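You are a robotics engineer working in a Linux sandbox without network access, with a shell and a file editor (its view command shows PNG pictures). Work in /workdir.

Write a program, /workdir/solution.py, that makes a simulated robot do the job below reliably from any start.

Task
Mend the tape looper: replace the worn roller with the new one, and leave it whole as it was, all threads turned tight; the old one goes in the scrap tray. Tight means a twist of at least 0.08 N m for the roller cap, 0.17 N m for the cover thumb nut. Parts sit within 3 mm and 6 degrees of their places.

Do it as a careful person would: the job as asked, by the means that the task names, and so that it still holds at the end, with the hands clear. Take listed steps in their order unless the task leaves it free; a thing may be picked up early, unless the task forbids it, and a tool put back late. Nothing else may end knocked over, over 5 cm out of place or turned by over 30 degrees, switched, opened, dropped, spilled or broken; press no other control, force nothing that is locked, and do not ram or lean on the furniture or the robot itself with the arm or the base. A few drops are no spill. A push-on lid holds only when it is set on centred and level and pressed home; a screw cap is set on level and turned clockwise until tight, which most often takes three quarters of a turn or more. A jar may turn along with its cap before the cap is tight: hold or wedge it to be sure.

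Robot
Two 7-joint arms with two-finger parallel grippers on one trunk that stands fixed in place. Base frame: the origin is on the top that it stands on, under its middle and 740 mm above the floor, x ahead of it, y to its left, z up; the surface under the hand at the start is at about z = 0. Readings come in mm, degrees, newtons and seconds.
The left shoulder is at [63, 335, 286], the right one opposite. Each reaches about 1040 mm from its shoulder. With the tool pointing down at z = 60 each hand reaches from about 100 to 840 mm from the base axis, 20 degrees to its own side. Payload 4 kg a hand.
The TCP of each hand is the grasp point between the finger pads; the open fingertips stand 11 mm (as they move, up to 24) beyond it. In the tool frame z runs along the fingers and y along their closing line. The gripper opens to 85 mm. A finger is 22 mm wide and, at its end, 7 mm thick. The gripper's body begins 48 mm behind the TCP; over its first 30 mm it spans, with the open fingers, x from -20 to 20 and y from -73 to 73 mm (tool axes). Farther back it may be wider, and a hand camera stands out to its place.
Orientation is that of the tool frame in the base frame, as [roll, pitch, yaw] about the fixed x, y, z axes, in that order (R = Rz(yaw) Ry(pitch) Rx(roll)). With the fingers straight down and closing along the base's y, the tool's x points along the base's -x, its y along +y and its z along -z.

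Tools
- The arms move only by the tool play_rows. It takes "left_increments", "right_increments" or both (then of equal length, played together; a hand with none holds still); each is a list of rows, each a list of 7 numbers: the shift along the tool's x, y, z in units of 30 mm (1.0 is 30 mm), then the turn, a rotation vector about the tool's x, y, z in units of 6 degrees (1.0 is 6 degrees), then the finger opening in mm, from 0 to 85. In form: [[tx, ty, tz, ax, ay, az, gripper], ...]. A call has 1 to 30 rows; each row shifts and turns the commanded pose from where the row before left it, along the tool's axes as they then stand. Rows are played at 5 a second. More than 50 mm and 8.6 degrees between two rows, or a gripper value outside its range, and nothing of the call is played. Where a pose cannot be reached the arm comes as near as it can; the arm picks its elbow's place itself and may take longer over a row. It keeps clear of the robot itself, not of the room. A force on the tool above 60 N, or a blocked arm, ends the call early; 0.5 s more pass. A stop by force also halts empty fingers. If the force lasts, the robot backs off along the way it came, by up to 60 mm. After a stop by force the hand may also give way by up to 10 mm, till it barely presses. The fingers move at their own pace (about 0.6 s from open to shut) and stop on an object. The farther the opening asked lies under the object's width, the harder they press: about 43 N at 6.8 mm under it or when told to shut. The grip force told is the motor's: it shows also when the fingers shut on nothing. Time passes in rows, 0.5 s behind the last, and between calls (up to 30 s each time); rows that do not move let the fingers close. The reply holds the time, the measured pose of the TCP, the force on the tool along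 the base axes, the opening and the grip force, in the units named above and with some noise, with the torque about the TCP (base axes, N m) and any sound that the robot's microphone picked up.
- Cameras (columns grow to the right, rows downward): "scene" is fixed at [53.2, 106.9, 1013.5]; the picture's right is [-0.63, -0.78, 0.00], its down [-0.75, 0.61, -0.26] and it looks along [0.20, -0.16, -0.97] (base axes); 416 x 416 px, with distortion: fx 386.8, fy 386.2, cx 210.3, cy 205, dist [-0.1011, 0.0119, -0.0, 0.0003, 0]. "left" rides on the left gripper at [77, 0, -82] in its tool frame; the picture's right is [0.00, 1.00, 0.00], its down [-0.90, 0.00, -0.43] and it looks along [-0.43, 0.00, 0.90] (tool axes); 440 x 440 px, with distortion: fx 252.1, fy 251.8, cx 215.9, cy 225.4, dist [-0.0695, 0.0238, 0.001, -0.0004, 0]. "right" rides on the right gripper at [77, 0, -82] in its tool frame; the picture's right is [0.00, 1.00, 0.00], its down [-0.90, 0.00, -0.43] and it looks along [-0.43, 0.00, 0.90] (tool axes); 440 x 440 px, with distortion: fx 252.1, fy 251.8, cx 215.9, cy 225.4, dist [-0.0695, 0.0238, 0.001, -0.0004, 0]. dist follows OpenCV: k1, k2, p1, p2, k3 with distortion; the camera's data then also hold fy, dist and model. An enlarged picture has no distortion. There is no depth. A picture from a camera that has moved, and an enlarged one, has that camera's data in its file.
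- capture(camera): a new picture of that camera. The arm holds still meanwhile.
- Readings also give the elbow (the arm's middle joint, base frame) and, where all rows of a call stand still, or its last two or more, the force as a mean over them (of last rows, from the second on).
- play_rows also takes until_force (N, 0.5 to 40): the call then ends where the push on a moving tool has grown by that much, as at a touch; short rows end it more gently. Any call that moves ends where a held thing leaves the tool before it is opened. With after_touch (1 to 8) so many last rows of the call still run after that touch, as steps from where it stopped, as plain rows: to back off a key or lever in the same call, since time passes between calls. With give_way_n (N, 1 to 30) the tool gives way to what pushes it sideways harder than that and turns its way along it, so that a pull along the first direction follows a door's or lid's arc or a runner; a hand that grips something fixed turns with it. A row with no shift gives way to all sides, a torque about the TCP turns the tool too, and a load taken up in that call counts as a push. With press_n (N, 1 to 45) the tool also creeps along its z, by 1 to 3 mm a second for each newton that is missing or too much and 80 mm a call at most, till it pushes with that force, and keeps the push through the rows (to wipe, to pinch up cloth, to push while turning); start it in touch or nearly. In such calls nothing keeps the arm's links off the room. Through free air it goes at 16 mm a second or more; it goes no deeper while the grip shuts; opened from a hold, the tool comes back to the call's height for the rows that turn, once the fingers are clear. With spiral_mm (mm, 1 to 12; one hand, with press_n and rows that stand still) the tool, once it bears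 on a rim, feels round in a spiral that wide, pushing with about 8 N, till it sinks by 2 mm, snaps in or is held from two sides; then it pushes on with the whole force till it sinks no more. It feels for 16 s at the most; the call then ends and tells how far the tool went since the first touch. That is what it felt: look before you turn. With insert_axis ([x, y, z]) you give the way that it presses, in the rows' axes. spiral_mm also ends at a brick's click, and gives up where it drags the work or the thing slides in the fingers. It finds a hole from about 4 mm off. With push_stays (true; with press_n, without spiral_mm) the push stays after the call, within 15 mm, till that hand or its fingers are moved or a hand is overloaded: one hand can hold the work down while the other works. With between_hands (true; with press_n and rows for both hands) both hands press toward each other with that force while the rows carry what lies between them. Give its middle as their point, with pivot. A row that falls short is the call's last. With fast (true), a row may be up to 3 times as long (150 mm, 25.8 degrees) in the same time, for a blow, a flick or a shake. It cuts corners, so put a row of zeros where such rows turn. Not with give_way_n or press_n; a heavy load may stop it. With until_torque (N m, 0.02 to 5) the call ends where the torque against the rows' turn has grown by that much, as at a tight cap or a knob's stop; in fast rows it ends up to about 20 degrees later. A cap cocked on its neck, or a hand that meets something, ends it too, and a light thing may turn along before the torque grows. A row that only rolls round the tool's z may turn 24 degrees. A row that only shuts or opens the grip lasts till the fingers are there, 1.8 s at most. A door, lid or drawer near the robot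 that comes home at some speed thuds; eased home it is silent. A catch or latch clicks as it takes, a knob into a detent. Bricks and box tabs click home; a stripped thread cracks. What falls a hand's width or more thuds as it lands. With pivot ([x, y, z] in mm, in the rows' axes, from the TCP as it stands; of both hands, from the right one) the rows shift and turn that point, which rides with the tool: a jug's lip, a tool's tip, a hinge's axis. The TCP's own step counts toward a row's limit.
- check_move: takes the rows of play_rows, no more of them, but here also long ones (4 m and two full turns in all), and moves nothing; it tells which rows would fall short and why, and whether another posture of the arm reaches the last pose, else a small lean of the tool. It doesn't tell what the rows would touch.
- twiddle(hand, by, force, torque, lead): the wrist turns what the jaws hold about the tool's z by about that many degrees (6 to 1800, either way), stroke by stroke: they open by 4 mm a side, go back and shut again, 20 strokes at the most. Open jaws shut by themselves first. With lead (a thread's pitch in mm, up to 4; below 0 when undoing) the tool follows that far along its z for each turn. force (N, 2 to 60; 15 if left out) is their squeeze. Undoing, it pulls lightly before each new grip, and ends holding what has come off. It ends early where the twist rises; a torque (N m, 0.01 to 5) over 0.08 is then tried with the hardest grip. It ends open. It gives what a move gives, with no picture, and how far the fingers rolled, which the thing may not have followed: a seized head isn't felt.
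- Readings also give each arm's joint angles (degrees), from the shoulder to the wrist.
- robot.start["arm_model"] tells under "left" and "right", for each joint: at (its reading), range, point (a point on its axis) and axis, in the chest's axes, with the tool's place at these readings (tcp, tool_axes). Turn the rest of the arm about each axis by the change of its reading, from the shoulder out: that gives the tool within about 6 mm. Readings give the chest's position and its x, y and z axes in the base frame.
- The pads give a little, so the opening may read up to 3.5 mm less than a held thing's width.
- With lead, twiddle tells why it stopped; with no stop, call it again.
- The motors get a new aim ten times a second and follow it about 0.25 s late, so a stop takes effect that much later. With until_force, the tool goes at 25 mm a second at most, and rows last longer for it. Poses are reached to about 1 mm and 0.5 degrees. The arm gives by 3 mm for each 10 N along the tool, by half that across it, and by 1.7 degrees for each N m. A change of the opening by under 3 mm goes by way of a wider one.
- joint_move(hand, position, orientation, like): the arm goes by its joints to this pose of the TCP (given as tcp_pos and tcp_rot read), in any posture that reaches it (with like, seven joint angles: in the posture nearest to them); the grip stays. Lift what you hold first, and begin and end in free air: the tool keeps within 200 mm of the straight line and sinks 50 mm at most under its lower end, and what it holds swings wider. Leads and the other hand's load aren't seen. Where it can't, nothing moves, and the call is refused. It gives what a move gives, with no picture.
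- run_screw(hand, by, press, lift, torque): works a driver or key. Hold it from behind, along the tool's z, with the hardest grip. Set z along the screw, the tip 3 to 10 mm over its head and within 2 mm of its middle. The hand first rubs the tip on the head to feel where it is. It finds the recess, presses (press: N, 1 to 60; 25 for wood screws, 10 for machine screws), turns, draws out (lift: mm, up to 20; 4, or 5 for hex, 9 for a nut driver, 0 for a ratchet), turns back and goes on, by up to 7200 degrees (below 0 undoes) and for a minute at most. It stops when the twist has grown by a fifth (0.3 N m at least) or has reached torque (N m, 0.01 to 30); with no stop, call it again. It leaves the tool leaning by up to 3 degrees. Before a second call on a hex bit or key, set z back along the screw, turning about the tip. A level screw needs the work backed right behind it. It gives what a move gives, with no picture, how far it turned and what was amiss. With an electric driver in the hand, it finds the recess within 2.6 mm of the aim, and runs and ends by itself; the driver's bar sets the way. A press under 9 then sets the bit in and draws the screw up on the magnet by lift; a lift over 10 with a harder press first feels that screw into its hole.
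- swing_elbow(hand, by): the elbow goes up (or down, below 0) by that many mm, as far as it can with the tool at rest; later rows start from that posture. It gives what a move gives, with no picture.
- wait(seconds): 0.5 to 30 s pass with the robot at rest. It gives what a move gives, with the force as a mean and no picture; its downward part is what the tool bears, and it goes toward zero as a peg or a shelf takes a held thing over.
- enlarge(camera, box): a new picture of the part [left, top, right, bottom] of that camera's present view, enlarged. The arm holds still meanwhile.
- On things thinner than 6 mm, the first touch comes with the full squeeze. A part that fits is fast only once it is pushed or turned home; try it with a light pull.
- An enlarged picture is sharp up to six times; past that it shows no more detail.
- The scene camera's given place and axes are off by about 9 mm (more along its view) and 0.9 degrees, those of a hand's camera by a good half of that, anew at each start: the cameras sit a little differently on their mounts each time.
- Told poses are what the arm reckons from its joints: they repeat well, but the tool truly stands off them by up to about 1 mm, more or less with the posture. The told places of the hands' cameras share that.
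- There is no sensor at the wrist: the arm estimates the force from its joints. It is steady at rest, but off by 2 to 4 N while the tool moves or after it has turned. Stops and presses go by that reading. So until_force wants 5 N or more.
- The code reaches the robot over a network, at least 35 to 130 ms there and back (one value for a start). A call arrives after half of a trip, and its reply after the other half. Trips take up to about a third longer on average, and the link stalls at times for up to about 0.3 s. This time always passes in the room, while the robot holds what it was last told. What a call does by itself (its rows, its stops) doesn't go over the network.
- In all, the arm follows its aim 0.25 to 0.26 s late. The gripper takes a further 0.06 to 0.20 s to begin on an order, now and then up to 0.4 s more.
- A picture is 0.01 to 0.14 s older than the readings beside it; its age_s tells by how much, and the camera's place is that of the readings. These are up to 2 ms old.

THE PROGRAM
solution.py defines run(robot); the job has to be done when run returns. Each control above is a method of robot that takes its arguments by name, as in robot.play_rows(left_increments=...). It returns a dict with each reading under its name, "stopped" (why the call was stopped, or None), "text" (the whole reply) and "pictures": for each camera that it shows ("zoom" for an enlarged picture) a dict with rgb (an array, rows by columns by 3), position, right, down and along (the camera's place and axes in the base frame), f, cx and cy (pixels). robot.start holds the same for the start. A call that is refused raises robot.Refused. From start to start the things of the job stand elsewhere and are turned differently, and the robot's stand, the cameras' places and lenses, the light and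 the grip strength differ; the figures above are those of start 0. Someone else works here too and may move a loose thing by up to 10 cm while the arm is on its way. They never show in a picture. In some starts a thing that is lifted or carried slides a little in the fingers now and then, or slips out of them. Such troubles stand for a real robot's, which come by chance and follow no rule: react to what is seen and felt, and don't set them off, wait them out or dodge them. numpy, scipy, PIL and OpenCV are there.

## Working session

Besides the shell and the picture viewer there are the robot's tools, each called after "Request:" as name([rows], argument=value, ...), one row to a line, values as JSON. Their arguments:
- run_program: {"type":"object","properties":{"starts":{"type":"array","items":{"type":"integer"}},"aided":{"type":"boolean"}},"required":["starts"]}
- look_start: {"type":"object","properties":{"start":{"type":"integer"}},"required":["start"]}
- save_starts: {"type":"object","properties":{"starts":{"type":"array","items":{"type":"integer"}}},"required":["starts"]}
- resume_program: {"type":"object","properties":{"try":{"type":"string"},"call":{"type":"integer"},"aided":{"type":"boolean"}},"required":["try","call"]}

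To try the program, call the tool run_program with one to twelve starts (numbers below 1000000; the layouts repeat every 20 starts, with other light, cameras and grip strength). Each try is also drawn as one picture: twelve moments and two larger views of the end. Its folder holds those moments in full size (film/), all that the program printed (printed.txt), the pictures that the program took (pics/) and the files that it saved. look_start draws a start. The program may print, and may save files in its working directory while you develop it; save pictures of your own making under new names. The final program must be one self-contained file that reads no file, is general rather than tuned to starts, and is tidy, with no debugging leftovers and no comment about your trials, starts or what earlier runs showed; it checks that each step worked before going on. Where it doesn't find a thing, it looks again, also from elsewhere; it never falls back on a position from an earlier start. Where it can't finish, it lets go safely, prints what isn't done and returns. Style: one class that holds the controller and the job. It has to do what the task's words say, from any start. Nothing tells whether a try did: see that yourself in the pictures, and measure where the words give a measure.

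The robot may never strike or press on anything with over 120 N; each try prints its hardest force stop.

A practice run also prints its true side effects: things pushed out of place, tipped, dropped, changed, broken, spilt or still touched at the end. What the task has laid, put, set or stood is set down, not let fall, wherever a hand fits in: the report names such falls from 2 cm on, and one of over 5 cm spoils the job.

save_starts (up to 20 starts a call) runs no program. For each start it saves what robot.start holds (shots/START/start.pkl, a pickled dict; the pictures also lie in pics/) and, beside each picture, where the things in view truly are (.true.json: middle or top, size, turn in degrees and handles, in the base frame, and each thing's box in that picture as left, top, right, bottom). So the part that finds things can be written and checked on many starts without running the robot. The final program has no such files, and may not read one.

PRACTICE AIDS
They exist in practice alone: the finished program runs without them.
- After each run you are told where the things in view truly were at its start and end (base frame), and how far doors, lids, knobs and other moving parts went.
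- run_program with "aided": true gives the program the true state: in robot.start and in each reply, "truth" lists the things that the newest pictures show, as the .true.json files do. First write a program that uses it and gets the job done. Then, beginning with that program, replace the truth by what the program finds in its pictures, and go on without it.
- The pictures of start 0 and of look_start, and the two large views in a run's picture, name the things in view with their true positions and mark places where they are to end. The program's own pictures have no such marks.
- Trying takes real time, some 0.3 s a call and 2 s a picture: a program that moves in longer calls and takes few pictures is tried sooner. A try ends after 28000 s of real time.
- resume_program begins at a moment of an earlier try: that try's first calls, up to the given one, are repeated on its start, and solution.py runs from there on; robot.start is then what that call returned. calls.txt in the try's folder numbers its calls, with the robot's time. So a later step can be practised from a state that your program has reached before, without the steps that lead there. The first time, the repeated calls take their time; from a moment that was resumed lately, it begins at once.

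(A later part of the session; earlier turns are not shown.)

```bash
cd /workdir; ls; ls dev runs; wc -l dev/*.py; cat dev/main.py
```

```text
dev
pics
runs
shots
solution.py
start0
dev:
base.py
main.py
mont.py
t_scene.py
vis.py
wrap.py

runs:
002_start1
003_start1
004_start1
004_start3
004_start8
005_start1
006_start1
007_start1
   96 dev/base.py
 1068 dev/main.py
   11 dev/mont.py
   12 dev/t_scene.py
   51 dev/vis.py
   53 dev/wrap.py
 1291 total
"""Replace the worn pinch roller of the tape looper.

The right hand does the work while the left one waits aside. Things are found by fitting
wire models of their edges to the pictures. Lengths are in mm and angles in degrees.
A pose is [x, y, z, tilt about x, tilt about y, yaw] in the base frame; a hand with no
tilt points straight down, closes along its y and has its camera toward its -x.
"""
from itertools import product
from types import SimpleNamespace

import cv2
import numpy as np
from scipy import ndimage
from scipy.optimize import least_squares
from scipy.spatial.transform import Rotation

# The robot.
TOOL_AXES = np.diag([-1.0, 1.0, -1.0, 1.0])
SHOULDER = np.array([63.0, -335.0, 286.0])
WRIST_HEIGHT, WRIST_REACH = 310.0, (270.0, 715.0)
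TIP_LENGTH, TIP_HALF_WIDTH = 24.0, 11.0
WORK_POSTURE = [0, 20, -25, 100, 10, 60, 30]
RIGHT_REST = np.array([300.0, -520.0, 400.0, 0.0, 0.0, -150.0])
LEFT_REST = np.array([230.0, 630.0, 400.0])
TRAVEL_Z, OVERVIEW_Z = 168.0, 300.0
STROKE = 230.0

# The work. The looper's own frame has its origin on the table, midway between the studs.
MAT_Z, DECK_Z, TRAY_FLOOR_Z, TRAY_RIM_Z = 9.0, 58.0, 13.0, 31.0
STUD_Y, STUD_TOP_Z = 78.3, 113.0
PIN_TOP = (-4.7, -18.9, 89.5)
BODY_X, BODY_Y = 40.0, 6.7
PITCH = 1.0
CAP_TORQUE, NUT_TORQUE = 0.14, 0.27

# Wire models: (kind of edge, number of samples, centre, sizes...). The "near" and "far"
# arcs of a circle and the "sides" of a cylinder are those seen from the camera.
NUT = [("ring", 48, (0, 0, 8), 12.52), ("ring", 20, (0, 0, 8), 3.3), ("near", 18, (0, 0, -3), 12.5)]
NUT_UNDER = [("ring", 48, (0, 0, -3), 12.5), ("ring", 20, (0, 0, -8), 3.3), ("near", 18, (0, 0, 8), 12.5)]
CAP = [("ring", 52, (0, 0, 6), 12.45), ("near", 26, (0, 0, -6.2), 12.45), ("sides", 8, (0, 0, 6), 12.5, 12)]
CAP_UNDER = [("ring", 48, (0, 0, -6.2), 12.45), ("ring", 20, (0, 0, -6.5), 3.3), ("near", 18, (0, 0, 6), 12.45)]
ROLLER = [("ring", 48, (0, 0, 7.7), 16), ("ring", 28, (0, 0, 7.7), 6), ("near", 8, (0, 0, 7.7), 3.3),
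          ("near", 16, (0, 0, -7.5), 16)]
COVER = [("box", 100, (0, 0, 2), 32, 95.4), ("box", 36, (0, 0, 19.3), 7.8, 29.6),
         ("ring", 20, (0, STUD_Y, 2), 3.6), ("ring", 20, (0, -STUD_Y, 2), 3.6)]
STUD = [("ring", 30, (0, 0, 0), 2), ("sides", 24, (0, 0, -2), 3, 9), ("far", 10, (0, 0, -1.7), 3)]
PIN = [("ring", 30, (0, 0, 0), 2), ("sides", 30, (0, 0, -2), 3, 20), ("ring", 36, (0, 0, -23), 8.75),
       ("near", 8, (0, 0, -22.5), 3)]
GUIDES = [(BODY_X + x, BODY_Y + y) for x in (8, 75) for y in (-105, 105)]
DECK = [("box", 100, (BODY_X, BODY_Y, DECK_Z), 92.3, 122)] + [("ring", 10, (x, y, 78), 7.5) for x, y in GUIDES]
WHOLE = DECK + [("box", 60, (0, 0, 102), 32, 95.4), ("box", 30, (0, 0, 119), 8, 30),
                ("ring", 16, (0, STUD_Y, 118), 12.5), ("ring", 16, (0, -STUD_Y, 118), 12.5)]

# What stands up from the looper, as (x, y, half length, half width, top).
LOOPER_BLOCKS = [(BODY_X, BODY_Y, 95, 125, DECK_Z), (*PIN_TOP[:2], 9, 9, 67), (-5, 12, 8, 24, 63),
                 (BODY_X + 12, BODY_Y, 12, 113, 82), (BODY_X + 75, BODY_Y, 8, 113, 82),
                 (BODY_X + 42, BODY_Y + 106, 40, 7, 82), (BODY_X + 42, BODY_Y - 106, 40, 7, 82),
                 (0, STUD_Y, 6, 6, STUD_TOP_Z), (0, -STUD_Y, 6, 6, STUD_TOP_Z)]

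CELL = 3.0
TABLE = np.stack(np.meshgrid(np.arange(30, 680, CELL), np.arange(-660, 660, CELL), indexing="ij"), -1)
GOOD_MATCH = 0.45


class LooperRepair:
    """The arm's controller, its vision and the steps of the repair.

    A step that meets a setback raises RuntimeError and is then tried anew from what is seen.
    """

    def __init__(self, robot):
        self.robot = robot
        self.state = robot.start
        self.aim = self.hand()
        self.opening = 85.0
        self.held = None
        self.lenses = robot.start["pictures"]
        self.corrections = {"right": np.zeros(6), "scene": np.zeros(6)}
        self.mount = np.linalg.inv(self.frame(self.aim)) @ self.camera_frame(self.lenses["right"])
        self.looper = self.tray = self.mat = self.mat_size = self.bare_mat = None
        self.nuts = [self.make_part(f"{side} thumb nut", NUT, (0, y, STUD_TOP_Z), STUD, seat=110.0, half=8.0,
                                    width=25.0, hold=19.5, under=NUT_UNDER, turns=6.55, torque=NUT_TORQUE)
                     for side, y in (("right", -STUD_Y), ("left", STUD_Y))]
        self.cap = self.make_part("roller cap", CAP, PIN_TOP, STUD, seat=89.3, half=6.5, width=25.0, hold=20.0,
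                                  under=CAP_UNDER, turns=2.95, torque=CAP_TORQUE, warmth=(-1.0, 0.9))
        self.worn, self.new = [self.make_part(name, ROLLER, PIN_TOP, PIN, seat=74.6, half=7.6, width=32.0,
                                              hold=19.0, warmth=warmth)
                               for name, warmth in (("worn roller", (0.55, 9.0)), ("new roller", (-1.0, 0.55)))]
        self.cover = self.make_part("cover", COVER, (0, 0, STUD_TOP_Z), STUD, seat=100.0, half=2.0, width=16.0,
                                    hold=29.5)
        self.parts = [*self.nuts, self.cap, self.worn, self.new, self.cover]

    @staticmethod
    def make_part(name, shape, post, post_shape, under=None, turns=0.0, torque=0.0, warmth=(-1.0, 9.0), **sizes):
        """A part's record.

        post is the top of what it slides onto, in the looper's frame; seat is the height of its
        middle when fitted; half is half its height; hold is how far its middle is held beyond
        the TCP; warmth bounds log(red / blue) of its face; wound is how far it is screwed on.
        """
        return SimpleNamespace(name=name, shape=shape, post=np.array(post, float), post_shape=post_shape,
                               under=under, turns=turns, torque=torque, warmth=warmth, wound=360.0 * turns,
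                               pose=None, in_hand=None, **sizes)

    # ------------------------------------------------------------------ geometry

    @staticmethod
    def pose(xy, z, yaw=0.0, lean=0.0):
        """A pose that leans about its own y axis."""
        turn = np.radians(yaw)
        return np.array([xy[0], xy[1], z, -lean * np.sin(turn), lean * np.cos(turn), yaw])

    @staticmethod
    def frame(pose):
        matrix = np.eye(4)
        matrix[:3, :3] = (Rotation.from_rotvec([pose[3], pose[4], 0], degrees=True)
                          * Rotation.from_rotvec([0, 0, pose[5]], degrees=True)).as_matrix()
        matrix[:3, 3] = pose[:3]
        return matrix

    def pose_of(self, frame, near_yaw=0.0):
        x, y, z = frame[:3, 2]
        tilt = np.array([-y, x]) * np.degrees(np.arctan2(np.hypot(x, y), z)) / max(np.hypot(x, y), 1e-12)
        spin = self.frame([0, 0, 0, *tilt, 0]).T @ frame
        yaw = np.degrees(np.arctan2(spin[1, 0], spin[0, 0]))
        return np.array([*frame[:3, 3], *tilt, near_yaw + self.wrap(yaw - near_yaw)])

    @staticmethod
    def wrap(angle, period=360.0):
        return (angle + period / 2) % period - period / 2

    @staticmethod
    def raised(pose, by):
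        return pose + [0, 0, by, 0, 0, 0]

    @staticmethod
    def tilt(pose):
        return float(np.hypot(pose[3], pose[4]))

    @staticmethod
    def apart(a, b):
        return float(np.hypot(a[0] - b[0], a[1] - b[1]))

    def to_base(self, pose, points):
        frame = self.frame(pose)
        return np.asarray(points) @ frame[:3, :3].T + frame[:3, 3]

    def to_plan(self, pose, points):
        """The x and y of points as seen from a pose, leaving its tilt aside."""
        return (np.asarray(points)[..., :2] - pose[:2]) @ self.frame([0, 0, 0, 0, 0, pose[5]])[:2, :2]

    # ------------------------------------------------------------------ arm

    def hand(self, side="right", near_yaw=-100.0):
        """The measured pose of a hand."""
        frame = np.eye(4)
        frame[:3, :3] = Rotation.from_euler("xyz", self.state[f"{side}_tcp_rot"], degrees=True).as_matrix()
        frame[:3, 3] = self.state[f"{side}_tcp_pos"]
        return self.pose_of(frame @ TOOL_AXES, near_yaw)

    @staticmethod
    def easy_yaw(xy):
        """The yaw at which the wrist, above xy, is in the middle of its range."""
        return float(np.clip(np.degrees(np.arctan2(xy[1] - SHOULDER[1], xy[0] - SHOULDER[0])) - 150, -150, -60))

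    def rows(self, poses):
        """The rows that lead through the given poses."""
        tools = [self.frame(pose) @ TOOL_AXES for pose in poses]
        steps = [np.linalg.inv(a) @ b for a, b in zip(tools, tools[1:])]
        return [np.r_[step[:3, 3] / 30, Rotation.from_matrix(step[:3, :3]).as_rotvec(degrees=True) / 6,
                      self.opening].round(6).tolist() for step in steps]

    def play(self, rows, **options):
        """Play rows on the right arm and tell why it stopped, if it did."""
        for first in range(0, len(rows), 30):
            self.state = self.robot.play_rows(right_increments=rows[first:first + 30], **options)
            if "out of reach" in self.state["text"]:
                self.aim = self.hand()
                raise RuntimeError("the arm fell short of its aim")
            self.check_hold()
            if self.state["stopped"]:
                break
        return self.state["stopped"]

    def check_hold(self):
        part = self.held
        if part and (self.state["right_opening"] < part.width - 6 or "left the tool" in self.state["text"]):
            self.aim = self.hand()
            self.held = None
            part.pose = self.pose(self.aim, self.ground(self.aim, part) + part.half, self.held_pose(part)[5])
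            raise RuntimeError(f"the {part.name} left the fingers")

    def move(self, goal, step=40.0, pause=0, until_force=None):
        """Go straight to a pose. With until_force, tell whether a touch ended the move."""
        start, goal = self.aim, np.array(goal, float)
        span = goal - start
        poses, turn_step = [start], 23.5
        if self.tilt(span) > 4:
            turn_step = 8.0
        elif self.tilt(span) > 1e-6:
            poses.append(np.r_[start[:3], goal[3:5], start[5]])
        rest = goal - poses[-1]
        count = max(np.linalg.norm(rest[:3]) / step, (abs(rest[5]) + self.tilt(rest)) / turn_step, 1)
        poses += list(np.linspace(poses[-1], goal, int(np.ceil(count)) + 1)[1:]) + [goal] * pause
        self.aim = goal
        stopped = self.play(self.rows(poses), **({"until_force": until_force} if until_force else {}))
        if stopped and not until_force:
            self.aim = self.hand()
            raise RuntimeError(f"the arm was stopped ({stopped})")
        if stopped:
            self.aim = start + span * ((self.hand() - start)[:3] @ span[:3]) / max(span[:3] @ span[:3], 1e-6)
        return bool(stopped)

    def settle(self, goal, step=20.0):
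        """Reach a pose as closely as the arm's steps of 1 mm and 0.5 degrees allow."""
        grain = np.array([1, 1, 1, 0.5, 0.5, 0.5])
        self.move(goal, step, pause=1)
        for _ in range(2):
            error = self.hand(near_yaw=goal[5]) - goal
            off = np.abs(error) > [0.58, 0.58, 0.8, 0.45, 0.45, 0.35]
            if not off.any():
                break
            self.aim = self.aim + off * np.round(error / grain) * grain
            self.move(goal, step, pause=1)

    def route(self, goal):
        """The corners of a way to a pose that passes over everything on the mat."""
        start, end = self.aim.copy(), np.array(goal, float)
        start[2], end[2] = max(start[2], TRAVEL_Z), max(end[2], TRAVEL_Z)
        return [start, end, np.array(goal, float)]

    def travel(self, goal):
        for corner in self.route(goal):
            if np.abs(corner - self.aim).max() > 0.01:
                self.move(corner, pause=int(np.allclose(corner, goal)))

    def in_reach(self, goal):
        return WRIST_REACH[0] < np.linalg.norm(self.to_base(goal, [0, 0, WRIST_HEIGHT]) - SHOULDER) < WRIST_REACH[1]

    def can_travel(self, goal):
        start, end, goal = self.route(goal)
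        poses = [self.aim, *np.linspace(start, end, 12), *np.linspace(end, goal, 5)[1:]]
        return "fall short" not in self.robot.check_move(right_increments=self.rows(poses))["text"]

    def lower(self, touch_z, step=1.5, force=6.0):
        """Sink until something bears the hand, which is expected at touch_z; tell whether it did."""
        goal = self.raised(self.aim, touch_z - 6 - self.aim[2])
        for _ in range(4):
            before = self.aim[2]
            if not self.move(goal, step, until_force=force):
                return False
            if self.aim[2] < touch_z + 1.5 or before - self.aim[2] < 0.8:
                break
        return True

    def fingers(self, opening):
        self.opening = float(opening)
        self.play(self.rows([self.aim, self.aim]))

    def release(self, part, room=10.0):
        self.held = None
        self.fingers(part.width + room)

    def grip(self, part, squeeze=None):
        """Close on a part, by squeeze mm under its width or else as hard as the fingers can."""
        self.fingers(part.width - squeeze if squeeze else 0.0)
        if abs(self.state["right_opening"] - part.width) > 3.0 or self.state["right_grip_force"] < 2.0:
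            self.release(part)
            raise RuntimeError(f"the fingers did not close on the {part.name}")

    # ------------------------------------------------------------------ cameras

    @staticmethod
    def camera_frame(picture):
        frame = np.eye(4)
        frame[:3] = np.column_stack([picture[key] for key in ("right", "down", "along", "position")])
        return frame

    def view(self, picture, correction, told=None):
        """A picture together with its camera's corrected place."""
        frame = (self.camera_frame(picture) if told is None else told) @ self.frame(correction)
        return SimpleNamespace(picture=picture, eye=frame[:3, 3], axes=frame[:3, :3], fields={})

    def look(self, camera="right", at=None, radius=0.0):
        """Take a picture, enlarged to the given radius around a point if there is one."""
        correction, lens = self.corrections[camera], self.lenses[camera]
        if at is None:
            return self.view(self.robot.capture(camera=camera)["pictures"][camera], correction)
        whole = self.view(lens, correction, self.frame(self.hand()) @ self.mount if camera == "right" else None)
        size = lens["rgb"].shape[0]
        half = int(np.clip(radius * self.scale(whole, at), size / 12 + 1, size / 2 - 1))
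        u, v = np.clip(self.project(whole, at[:3]), half, size - 1 - half).astype(int).tolist()
        reply = self.robot.enlarge(camera=camera, box=[u - half, v - half, u + half, v + half])
        return self.view(reply["pictures"]["zoom"], correction)
< truncated lines 326-794 >
...rt.turns and self.apart(part.pose, self.seat(part)) < 3):
            self.unscrew(part)
        else:
            self.descend(hand)
            self.grip(part)
            self.take_hold(part)
        for _ in range(3):
            if not self.move(self.raised(self.aim, hand[2] + 27 - self.aim[2]), 4.0, until_force=10):
                return
        self.release(part)
        raise RuntimeError(f"the {part.name} does not come up")

    def stroke(self, part, way, squeeze, first=False):
        """Grip a threaded part afresh and turn it one stroke on (way 1) or off (way -1)."""
        hand = self.pose(part.pose, part.pose[2] + part.hold, self.easy_yaw(part.pose) + way * STROKE / 2)
        if first:
            self.descend(hand)
        else:
            self.release(part, 7.0)
            self.move(hand)
        self.grip(part, squeeze)
        turn = STROKE if way < 0 else min(STROKE, 360 * part.turns - 100 - part.wound)
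        sink = way * PITCH * (turn if way > 0 else min(turn, part.wound)) / 360
        self.move(hand - [0, 0, sink, 0, 0, way * turn])
        part.wound = max(0.0, part.wound + way * turn)
        part.pose = self.raised(part.pose, -sink)

    def unscrew(self, part):
        """Turn a part off its thread, until a light pull lifts it."""
        self.looper[:2] += (part.pose - self.seat(part))[:2]
        strokes = int((part.wound + 60) // STROKE) + 1
        for count in range(strokes + 10):
            self.stroke(part, -1, 4.5 if 0 < count < strokes else 8.0, first=count == 0)
            if count + 1 < strokes:
                continue
            self.grip(part)
            self.take_hold(part)
            low = self.aim
            if not self.move(self.raised(low, 6), 1.5, until_force=7):
                return
            self.held = None
            self.move(low)
            part.pose = self.raised(part.pose, 0.5 * PITCH * STROKE / 360)
        raise RuntimeError(f"the {part.name} does not come off its thread")

    def placing_poses(self, part, xy, floor, leans=(0,)):
        """Hand poses that stand the held part on a floor at xy, upright or leaning as given."""
        along = self.mat[5] + 90 if part is self.cover else None
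        hands = []
        for yaw, lean in product(self.yaws(xy, along), leans):
            if part is self.cover and abs(yaw - self.aim[5]) > 90:
                continue
            hand = self.pose((0, 0), 0, yaw, lean - (self.slant(part) if abs(self.slant(part)) > 3 else 0))
            height = floor + part.half + part.width / 2 * abs(np.sin(np.radians(lean)))
            hand[:3] = np.r_[xy[:2], height] - self.to_base(hand, part.in_hand[:3, 3])
            hands.append(hand)
        return hands

    def set_down(self, part, hand):
        """Lower the held part until it stands, and let go."""
        self.travel(self.raised(hand, 16))
        self.lower(hand[2], 2.0)
        if self.aim[2] > hand[2] + 9:
            self.bare_mat &= np.linalg.norm(TABLE - hand[:2], axis=2) > 20
            raise RuntimeError(f"something is in the way of the {part.name}")
        pose = self.held_pose(part)
        self.release(part, 9.0)
        part.pose = self.pose(pose, self.ground(pose, part) + part.half, pose[5])
        self.move(self.raised(self.aim, 42), 15.0, pause=1)

    def park(self, part):
        """Stand the held part on a free piece of the mat."""
        self.travel(self.route(self.aim)[0])
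        free = self.bare_mat.copy()
        for pose, size, top in self.blocks(part):
            free &= ~(np.abs(self.to_plan(pose, TABLE)) < np.add(size, 22 if top > 50 else 6)).all(-1)
        seen_free = free & self.blue(self.look("scene"))
        needs = [(45, 110), (38, 102)] if part is self.cover else [(42, 42), (30, 30)]
        distance = np.linalg.norm(TABLE - self.aim[:2], axis=2)
        strain = np.maximum(np.abs(np.linalg.norm(TABLE - SHOULDER[:2], axis=2) - 480) - 170, 0)
        for need, area in product(needs, (seen_free, free)):
            fits = ndimage.minimum_filter(area, [2 * int(half / CELL) + 1 for half in need])
            for _ in range(8):
                if not fits.any():
                    break
                xy = TABLE[fits][(distance + 4 * strain)[fits].argmin()]
                hand = self.best_stance(self.placing_poses(part, xy, MAT_Z), part, part.width + 10, 10.0)
                if hand is not None:
                    return self.set_down(part, hand)
                fits &= np.linalg.norm(TABLE - xy, axis=2) > 30
        raise RuntimeError(f"there is no room to put the {part.name} down")

    def fetch_square(self, part):
        """Get a part square in the hand, standing it on the mat for a new grip where needed."""
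        for _ in range(4):
            self.fetch(part)
            self.sight_held(part)
            if self.sits_well(part):
                return
            self.park(part)
        raise RuntimeError(f"the {part.name} does not sit square in the fingers")

    def slide_on(self, part, top):
        """Lower the held part over the post(s) at the pose top, down to its seat or its thread."""
        entry = self.raised(top, part.half)
        depth = entry[2] - part.seat - PITCH * part.turns
        for attempt in range(3):
            self.move(self.hand_for(part, self.raised(entry, 14)), 20.0, pause=1)
            self.sight_held(part)
            if not self.sits_well(part):
                raise RuntimeError(f"the {part.name} has shifted in the fingers")
            hand = self.hand_for(part, entry)
            self.settle(self.raised(hand, 2.5))
            touched = self.lower(hand[2] - depth, 1.2, 5.5)
            if attempt and part is not self.cover and self.hand()[2] > hand[2] - 1.8:
                self.play(self.rows([self.aim] * 5), press_n=6, spiral_mm=3)
                self.aim = self.hand()
            if touched and abs(self.hand()[2] - (hand[2] - depth)) < 1.8:
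                part.pose = self.raised(entry, -depth)
                return
            self.move(self.raised(self.aim, hand[2] + 5 - self.aim[2]), 4.0)
        raise RuntimeError(f"the {part.name} does not slide on")

    def hand_for(self, part, pose):
        """The hand pose that holds the part upright at a pose; only the cover's yaw matters."""
        yaw = self.aim[5]
        if part is self.cover:
            yaw += self.wrap(pose[5] - self.pose_of(part.in_hand)[5] - yaw, 180.0)
        slant = self.slant(part)
        hand = self.pose((0, 0), 0, yaw, -slant if abs(slant) > (0.6 if part is self.cover else 1.5) else 0)
        foot = part.in_hand @ [0, 0, -part.half, 1]
        hand[:3] = pose[:3] - [0, 0, part.half] - self.to_base(hand, foot[:3])
        return hand

    def screw_on(self, part):
        """Start the held part on its thread, run it down with a light grip and tighten it."""
        start = self.frame(self.raised(self.aim, -1.0))
        axis = self.pose(self.to_base(self.aim, part.in_hand[:3, 3]), 0.0)
        from_axis = np.linalg.inv(self.frame(axis)) @ start
        poses = [self.pose_of(self.frame(axis - [0, 0, PITCH * turn / 360, 0, 0, turn]) @ from_axis, self.aim[5] - turn)
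                 for turn in np.linspace(0, STROKE, 29)]
        self.grip(part, 5.0)
        rows, self.aim = self.rows([self.aim, *poses]), poses[-1]
        self.held, part.wound = None, STROKE
        self.play(rows)
        part.pose = self.raised(part.pose, -PITCH * STROKE / 360)
        self.release(part, 10.0)
        self.settle(self.pose(part.pose, part.pose[2] + part.hold, self.easy_yaw(part.pose)))
        while part.wound < 360 * part.turns - 130:
            self.stroke(part, 1, 4.0)
        self.tighten(part)

    def tighten(self, part):
        self.release(part, 8.0)
        self.settle(self.pose(part.pose, part.pose[2] + part.hold, self.easy_yaw(part.pose) + 90))
        for _ in range(4):
            self.state = self.robot.twiddle(hand="right", by=540, force=15, torque=part.torque, lead=PITCH)
            self.aim, self.opening = self.hand(), self.state["right_opening"]
            if "torque asked for" in (self.state["stopped"] or ""):
                part.wound = 360.0 * part.turns
                return
        raise RuntimeError(f"the {part.name} does not get tight")

    def check_seated(self, part):
        """Rise from a fitted part and see that it is level and down on its seat."""
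        self.move(self.raised(self.aim, 70 if part is self.cover else 42), 12.0, pause=1)
        seat = self.seat(part)
        for turn in (0, 60, -60):
            if turn:
                self.travel(self.pose(seat, self.aim[2], self.easy_yaw(seat) + turn))
            view = self.look() if part is self.cover else self.look(at=seat, radius=part.width / 2 + 14)
            part.pose, score = self.find(view, part.shape, self.variants(seat, (0, 3, 6)), 4, 0.5, [2, 2, 3, 2, 2, 1])
            off = part.pose - seat
            if score > 0.4 and abs(off[2]) < 1.5 and np.hypot(*off[:2]) < 2.5 and self.tilt(off) < 4:
                return
        raise RuntimeError(f"the {part.name} is not down on its seat")

    # ------------------------------------------------------------------ the job

    def clear_view(self):
        """Take both arms out of the scene camera's view of the mat."""
        left = self.hand("left", 0.0)
        high, rest = np.r_[left[:2], LEFT_REST[2], left[3:]], np.r_[LEFT_REST, left[3:]]
        rest[5] -= np.sign(self.state["left_joint angles"][6]) * 45
        self.robot.play_rows(left_increments=self.rows([*np.linspace(left, high, 6), *np.linspace(high, rest, 22)[1:]]))
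        self.move(np.r_[self.aim[:2], RIGHT_REST[2], self.aim[3:]])
        angles = Rotation.from_matrix((self.frame(RIGHT_REST) @ TOOL_AXES)[:3, :3]).as_euler("xyz", degrees=True)
        self.state = self.robot.joint_move(hand="right", position=RIGHT_REST[:3].tolist(),
                                           orientation=angles.tolist(), like=WORK_POSTURE)
        self.aim = RIGHT_REST.copy()

    def survey(self):
        """Find the mat, the looper, the tray and the new roller, and calibrate the cameras."""
        self.travel(RIGHT_REST)
        view = self.look("scene")
        self.find_mat(view)
        self.find_looper(view, WHOLE)
        as_seen = self.frame(self.looper)
        self.looper[2] = 0.0
        self.calibrate()
        told = self.camera_frame(view.picture)
        truly = self.frame(self.looper) @ np.linalg.inv(as_seen) @ told @ self.frame(self.corrections["scene"])
        self.corrections["scene"] = self.pose_of(np.linalg.inv(told) @ truly)
        view = self.view(view.picture, self.corrections["scene"])
        self.find_mat(view)
        self.find_tray(view)
        for part in (*self.nuts, self.cover, self.cap, self.worn):
            part.pose = self.seat(part)

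    def take_off(self, part):
        self.fetch(part)
        self.park(part)

    def in_tray(self, part):
        return self.tray is not None and np.abs(self.to_plan(self.tray, part.pose)).max() < 36 and part.pose[2] < 33

    def scrap(self, part):
        """Stand a part in the scrap tray."""
        self.fetch(part)
        for attempt in range(4):
            if attempt % 2 or self.tray is None:
                self.travel(self.pose(self.to_base(self.mat, [40, -300, 0]), TRAVEL_Z, -120))
                self.find_tray(self.look("scene"))
            if self.tray is not None:
                self.travel(self.raised(self.overview(self.tray), 200 - OVERVIEW_Z))
                if self.find_tray(self.look()):
                    break
        else:
            raise RuntimeError("the scrap tray was not found")
        hands = self.placing_poses(part, self.tray, TRAY_FLOOR_Z, (0, -7, 7, -14, 14, -22, 22, -32, 32))
        hand = self.best_stance(hands, part, part.width + 9)
        if hand is None:
            raise RuntimeError("the hand cannot get into the scrap tray")
        self.set_down(part, hand)
        pose = self.examine(part, part.pose, 12)
        if pose is not None:
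            part.pose = pose
        if pose is None or not self.in_tray(part):
            raise RuntimeError(f"the {part.name} is not seen in the tray")

    def fit(self, part):
        """Put a round part on its post, and screw it tight if it has a thread."""
        self.fetch_square(part)
        turn = STROKE / 2 if part.turns else 0.0
        top = self.sight_post(part.post, part.post_shape, turn)
        self.travel(self.pose(top, self.aim[2], self.easy_yaw(top) + turn))
        self.slide_on(part, top)
        if part.turns:
            self.screw_on(part)
        self.release(part)
        self.check_seated(part)

    def fit_cover(self, part):
        if self.held:
            self.park(part)
        self.place_looper(*(self.sight_post(nut.post, STUD) for nut in self.nuts))
        self.fetch_square(part)
        top = self.pose(self.looper, STUD_TOP_Z, self.looper[5])
        self.travel(self.hand_for(part, self.raised(top, 28)))
        self.slide_on(part, top)
        self.release(part, 20.0)
        self.check_seated(part)

    def back_off(self):
        """After a setback, free the empty fingers and rise clear of the work."""
        if not self.held and self.state["right_opening"] > 5:
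            self.fingers(min(85.0, self.state["right_opening"] + 6))
        self.aim = self.hand()
        self.move(self.route(self.aim)[0], 10.0)

    def carry_out(self, step, *parts):
        """Do a step, trying anew after setbacks; tell whether it was done."""
        for attempt in range(6):
            try:
                if attempt:
                    self.back_off()
                step(*parts)
                return True
            except (RuntimeError, self.robot.Refused) as setback:
                print(f"Setback: {setback}.")
        return False

    def withdraw(self):
        """Put down whatever is held and take the hand clear."""
        self.back_off()
        if self.held:
            self.park(self.held)
        self.travel(self.overview(self.aim))

    def run(self):
        steps = [("move the arms aside", self.clear_view), ("find the looper", self.survey),
                 ("find the new roller", self.hunt, self.new)]
        steps += [(f"take off the {part.name}", self.take_off, part) for part in (*self.nuts, self.cover, self.cap)]
        steps += [("put the worn roller in the scrap tray", self.scrap, self.worn),
                  ("fit the new roller", self.fit, self.new), ("screw the roller cap tight", self.fit, self.cap),
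                  ("put the cover back", self.fit_cover, self.cover)]
        steps += [(f"screw the {nut.name} tight", self.fit, nut) for nut in self.nuts]
        while steps and self.carry_out(*steps[0][1:]):
            steps.pop(0)
        if not self.carry_out(self.withdraw):
            steps.append(("take the hand clear",))
        print(f"Not done: {'; '.join(step[0] for step in steps)}." if steps else "The tape looper is mended.")


def run(robot):
    LooperRepair(robot).run()
```

```bash
cd /workdir; cat dev/wrap.py; cat dev/t_scene.py; cat dev/vis.py; cat dev/mont.py
```

```text
# ---------------- development wrapper ----------------
import builtins, time, pickle, sys, traceback
np.set_printoptions(suppress=True, precision=2, linewidth=200)
def log(*a):
    with open('log.txt','a') as f: builtins.print(*a,file=f)
def print(*a):
    log('PRINT',*a); builtins.print(*a)
NAMES={id(v):k for k,v in list(globals().items()) if isinstance(v,list)}
class Spy:
    def __init__(s,r): s.r=r; s.start=r.start; s.Refused=r.Refused; s.n=0; s.t0=time.time(); s.truth=None
    def __getattr__(s,name):
        def f(**k):
            o=getattr(s.r,name)(**k); s.n+=1
            who='/'.join(fr.name for fr in traceback.extract_stack()[:-1] if fr.name in vars(LooperRepair) and fr.name not in('run','carry_out','play'))
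            if name in('capture','enlarge'):
                s.truth=o.get('truth')
                for p in o['pictures'].values(): p['n']=s.n
            elif name=='check_move':
                if 'fall short' in o['text']: log(s.n,'CHECK',who,o['text'][:200])
            else:
                kk=' '.join(f'{a}={b}' for a,b in k.items() if 'increments' not in a and a!='hand')
                extra=[l[:150] for l in o['text'].split('\n') if not l.startswith(('left_','right_','chest','time','stopped','left joints','right joints'))]
                old=s.job.state; s.job.state=o; h=s.job.hand(); s.job.state=old
                log(s.n,'CALL',who,kk,'t',o['time'],'w%.0f'%(time.time()-s.t0),h.round(1),'F',o['right_force'],'Tz',o['right_wrist_torque'][2],'g',o['right_opening'],o['right_grip_force'],'J',[round(a) for a in o['right_joint angles']],(o['stopped'] or '').replace('the force on the tool changed by as much as was asked','FORCE').split('; the commanded')[0][:200],*extra)
            return o
        return f
class Dev(LooperRepair):
    def find(s,view,shape,guesses,span,step,slack):
        t=time.process_time(); pose,score=super().find(view,shape,guesses,span,step,slack)
        who=sys._getframe(1).f_code.co_name; n=view.picture.get('n'); s.k=getattr(s,'k',0)+1
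        tr=[t for t in (s.robot.truth or []) if 'centre' in t and np.hypot(*(np.array(t['centre'][:2])-pose[:2]))<12]
        log(n,'FIND',s.k,who,NAMES.get(id(shape)),len(guesses),'guess',guesses[0][:3].round(1),'->',pose,'score %.2f'%score,'cpu %.1f'%(time.process_time()-t),[(t['name'][-6:],t['centre'],t['tilt']) for t in tr] or '')
        pickle.dump(dict(picture=view.picture,eye=view.eye,axes=view.axes,who=who,shape=NAMES.get(id(shape)),args=(guesses,span,step,slack),pose=pose,score=score,hand=s.hand(),truth=s.robot.truth),open(f'f{s.k:03d}.pkl','wb'))
        return pose,score
    def sight_held(s,part):
        b=s.pose_of(part.in_hand); super().sight_held(part); log(s.robot.n,'HELD',part.name,b,'->',s.pose_of(part.in_hand))
    def find_tray(s,view):
        ok=super().find_tray(view); log(s.robot.n,'TRAY',ok,s.tray); return ok
    def carry_out(s,step,*parts):
        log(s.robot.n,'STEP',step.__name__,*[p.name for p in parts],'t',s.state['time'],'looper',s.looper)
        st={k:getattr(s,k) for k in('aim','opening','corrections','mount','looper','tray','mat','mat_size','bare_mat','lenses')}
        st['parts']=[(p.pose,p.wound) for p in s.parts]; pickle.dump(st,open(f'state{s.robot.n}.pkl','wb'))
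        if step.__name__==STOP_AT: raise SystemExit
        ok=super().carry_out(step,*parts)
        if step.__name__=='survey': log('CAL',s.corrections,'mat',s.mat,s.mat_size)
        return ok
STOP_AT=None
def run(robot):
    spy=Spy(robot); job=spy.job=Dev(spy)
    try: job.run()
    except SystemExit: pass
    except Exception: log(traceback.format_exc()); raise
import sys,pickle,json,time; sys.path.insert(0,'/workdir/dev')
from main import *
np.set_printoptions(suppress=True, precision=1, linewidth=200)
for s in range(20):
    st=pickle.load(open(f'/workdir/shots/{s}/start.pkl','rb')); j=LooperRepair(SimpleNamespace(start=st))
    tr={t['name']:np.array(t['centre']) for t in json.load(open(f'/workdir/shots/{s}/pics/000_scene.true.json'))['things'] if 'centre' in t}
    v=j.view(st['pictures']['scene'],np.zeros(6)); t=time.time()
    of=j.find; sc=[]
    j.find=lambda *a:(r:=of(*a),sc.append(r[1]))[0]
    j.find_mat(v); j.find_looper(v,WHOLE); off=j.looper[:2]-tr['roller cover'][:2]
    ok=j.find_tray(v); sp=j.spots(v,j.new)
    print(s,'loop',off,j.looper[[2,5]],'%.2f'%sc[0],'mat',j.mat[:2]-off-tr['repair project board'][:2],j.mat_size,'tray',ok and j.tray[:2]-off-tr['scrap tray'][:2],'roller',sp[0][:2]-off-tr['new roller'][:2],'%.1fs'%(time.time()-t))
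import numpy as np, cv2, pickle
from scipy.spatial.transform import Rotation as Rot
from scipy.optimize import least_squares
from scipy import ndimage
np.set_printoptions(suppress=True,precision=2,linewidth=160)
def load(f,cal=np.zeros(6)):
    p=pickle.load(open(f,'rb')); return mk(p,cal)
def mk(p,cal=np.zeros(6)):
    A=np.column_stack([p['right'],p['down'],p['along']])
    v=dict(p); v['eye']=p['position']+A@cal[:3]; v['axes']=A@Rot.from_rotvec(np.radians(cal[3:])).as_matrix()
    return v
def project(v,P):
    d=(np.asarray(P)-v['eye'])@v['axes']; z=np.maximum(d[...,2],1.0); x=d[...,0]/z; y=d[...,1]/z
    if v.get('dist') is not None:
        k1,k2,p1,p2,k3=v['dist']; r2=x*x+y*y; g=1+r2*(k1+r2*(k2+r2*k3))
        x,y=x*g+2*p1*x*y+p2*(r2+2*x*x), y*g+p1*(r2+2*y*y)+2*p2*x*y
    return np.stack([v['cx']+v['f']*x, v['cy']+v.get('fy',v['f'])*y],-1)
def plan(v,z,c,half,res):
    xs=np.arange(-half[0],half[0],res)[::-1]+c[0]; ys=np.arange(-half[1],half[1],res)[::-1]+c[1]
    X,Y=np.meshgrid(xs,ys,indexing='ij')
    uv=project(v,np.stack([X,Y,0*X+z],-1)).astype(np.float32)
    return cv2.remap(v['rgb'],uv[...,0],uv[...,1],cv2.INTER_CUBIC)
def ring(r,z=0,n=60):
    a=np.linspace(0,2*np.pi,n,endpoint=False)
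    return np.c_[r*np.cos(a),r*np.sin(a),0*a+z],np.c_[-np.sin(a),np.cos(a),0*a]
def edges(v,P,T,reach):
    uv=project(v,P); t=project(v,P+.1*T)-uv; t/=np.linalg.norm(t,axis=1)[:,None]; n=np.c_[t[:,1],-t[:,0]]
    s=np.arange(-reach,reach+.01,.25)
    g=(uv[:,None]+s[None,:,None]*n[:,None]).astype(np.float32)
    im=cv2.GaussianBlur(np.sqrt(v['rgb'].astype(np.float32)),(0,0),1.0)
    pr=cv2.remap(im,g[...,0],g[...,1],cv2.INTER_LINEAR)
    d=np.linalg.norm(ndimage.gaussian_filter1d(pr,2,axis=1,order=1,mode='nearest'),axis=2)
    k=d.argmax(1)
    return uv+s[k][:,None]*n,n,d.max(1)
def outline(shape,eye):
    Ps,Ts=[],[]
    for kind,n,(x,y,z),*size in shape:
        c=np.array([x,y,z]); 
        if kind=='box':
            hx,hy=size; cs=np.array([[hx,hy,0],[-hx,hy,0],[-hx,-hy,0],[hx,-hy,0]])
            for a,b in zip(cs,np.roll(cs,1,0)):
                s=np.linspace(.1,.9,n//4)[:,None]; Ps.append(c+a+s*(b-a)); Ts.append(0*s+(b-a)/np.linalg.norm(b-a))
            continue
        r=size[0]; to=np.arctan2(eye[1]-y,eye[0]-x); half=np.arccos(min(1,r/max(np.hypot(eye[0]-x,eye[1]-y),1e-6)))
        if kind=='sides':
            for a in (to-half,to+half):
                s=np.linspace(.1,.9,n//2)[:,None]; Ps.append(c+[r*np.cos(a),r*np.sin(a),0]-s*[0,0,size[1]]); Ts.append(0*s+[0,0,1.])
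            continue
        a={'ring':np.linspace(0,2*np.pi,n,endpoint=False),'near':to+np.linspace(-half,half,n),'far':to+np.linspace(half,2*np.pi-half,n)}[kind]
        Ps.append(c+r*np.c_[np.cos(a),np.sin(a),0*a]); Ts.append(np.c_[-np.sin(a),np.cos(a),0*a])
    return np.vstack(Ps),np.vstack(Ts)
import sys,numpy as np
from PIL import Image, ImageDraw
out,cols,size=sys.argv[1],int(sys.argv[2]),int(sys.argv[3])
fs=sys.argv[4:]
rows=(len(fs)+cols-1)//cols
M=Image.new('RGB',(cols*size,rows*size))
for i,f in enumerate(fs):
    im=Image.open(f).convert('RGB').resize((size,size),Image.LANCZOS)
    ImageDraw.Draw(im).text((3,3),f[-34:],fill=(255,0,255))
    M.paste(im,(i%cols*size,i//cols*size))
M.save(out)
```

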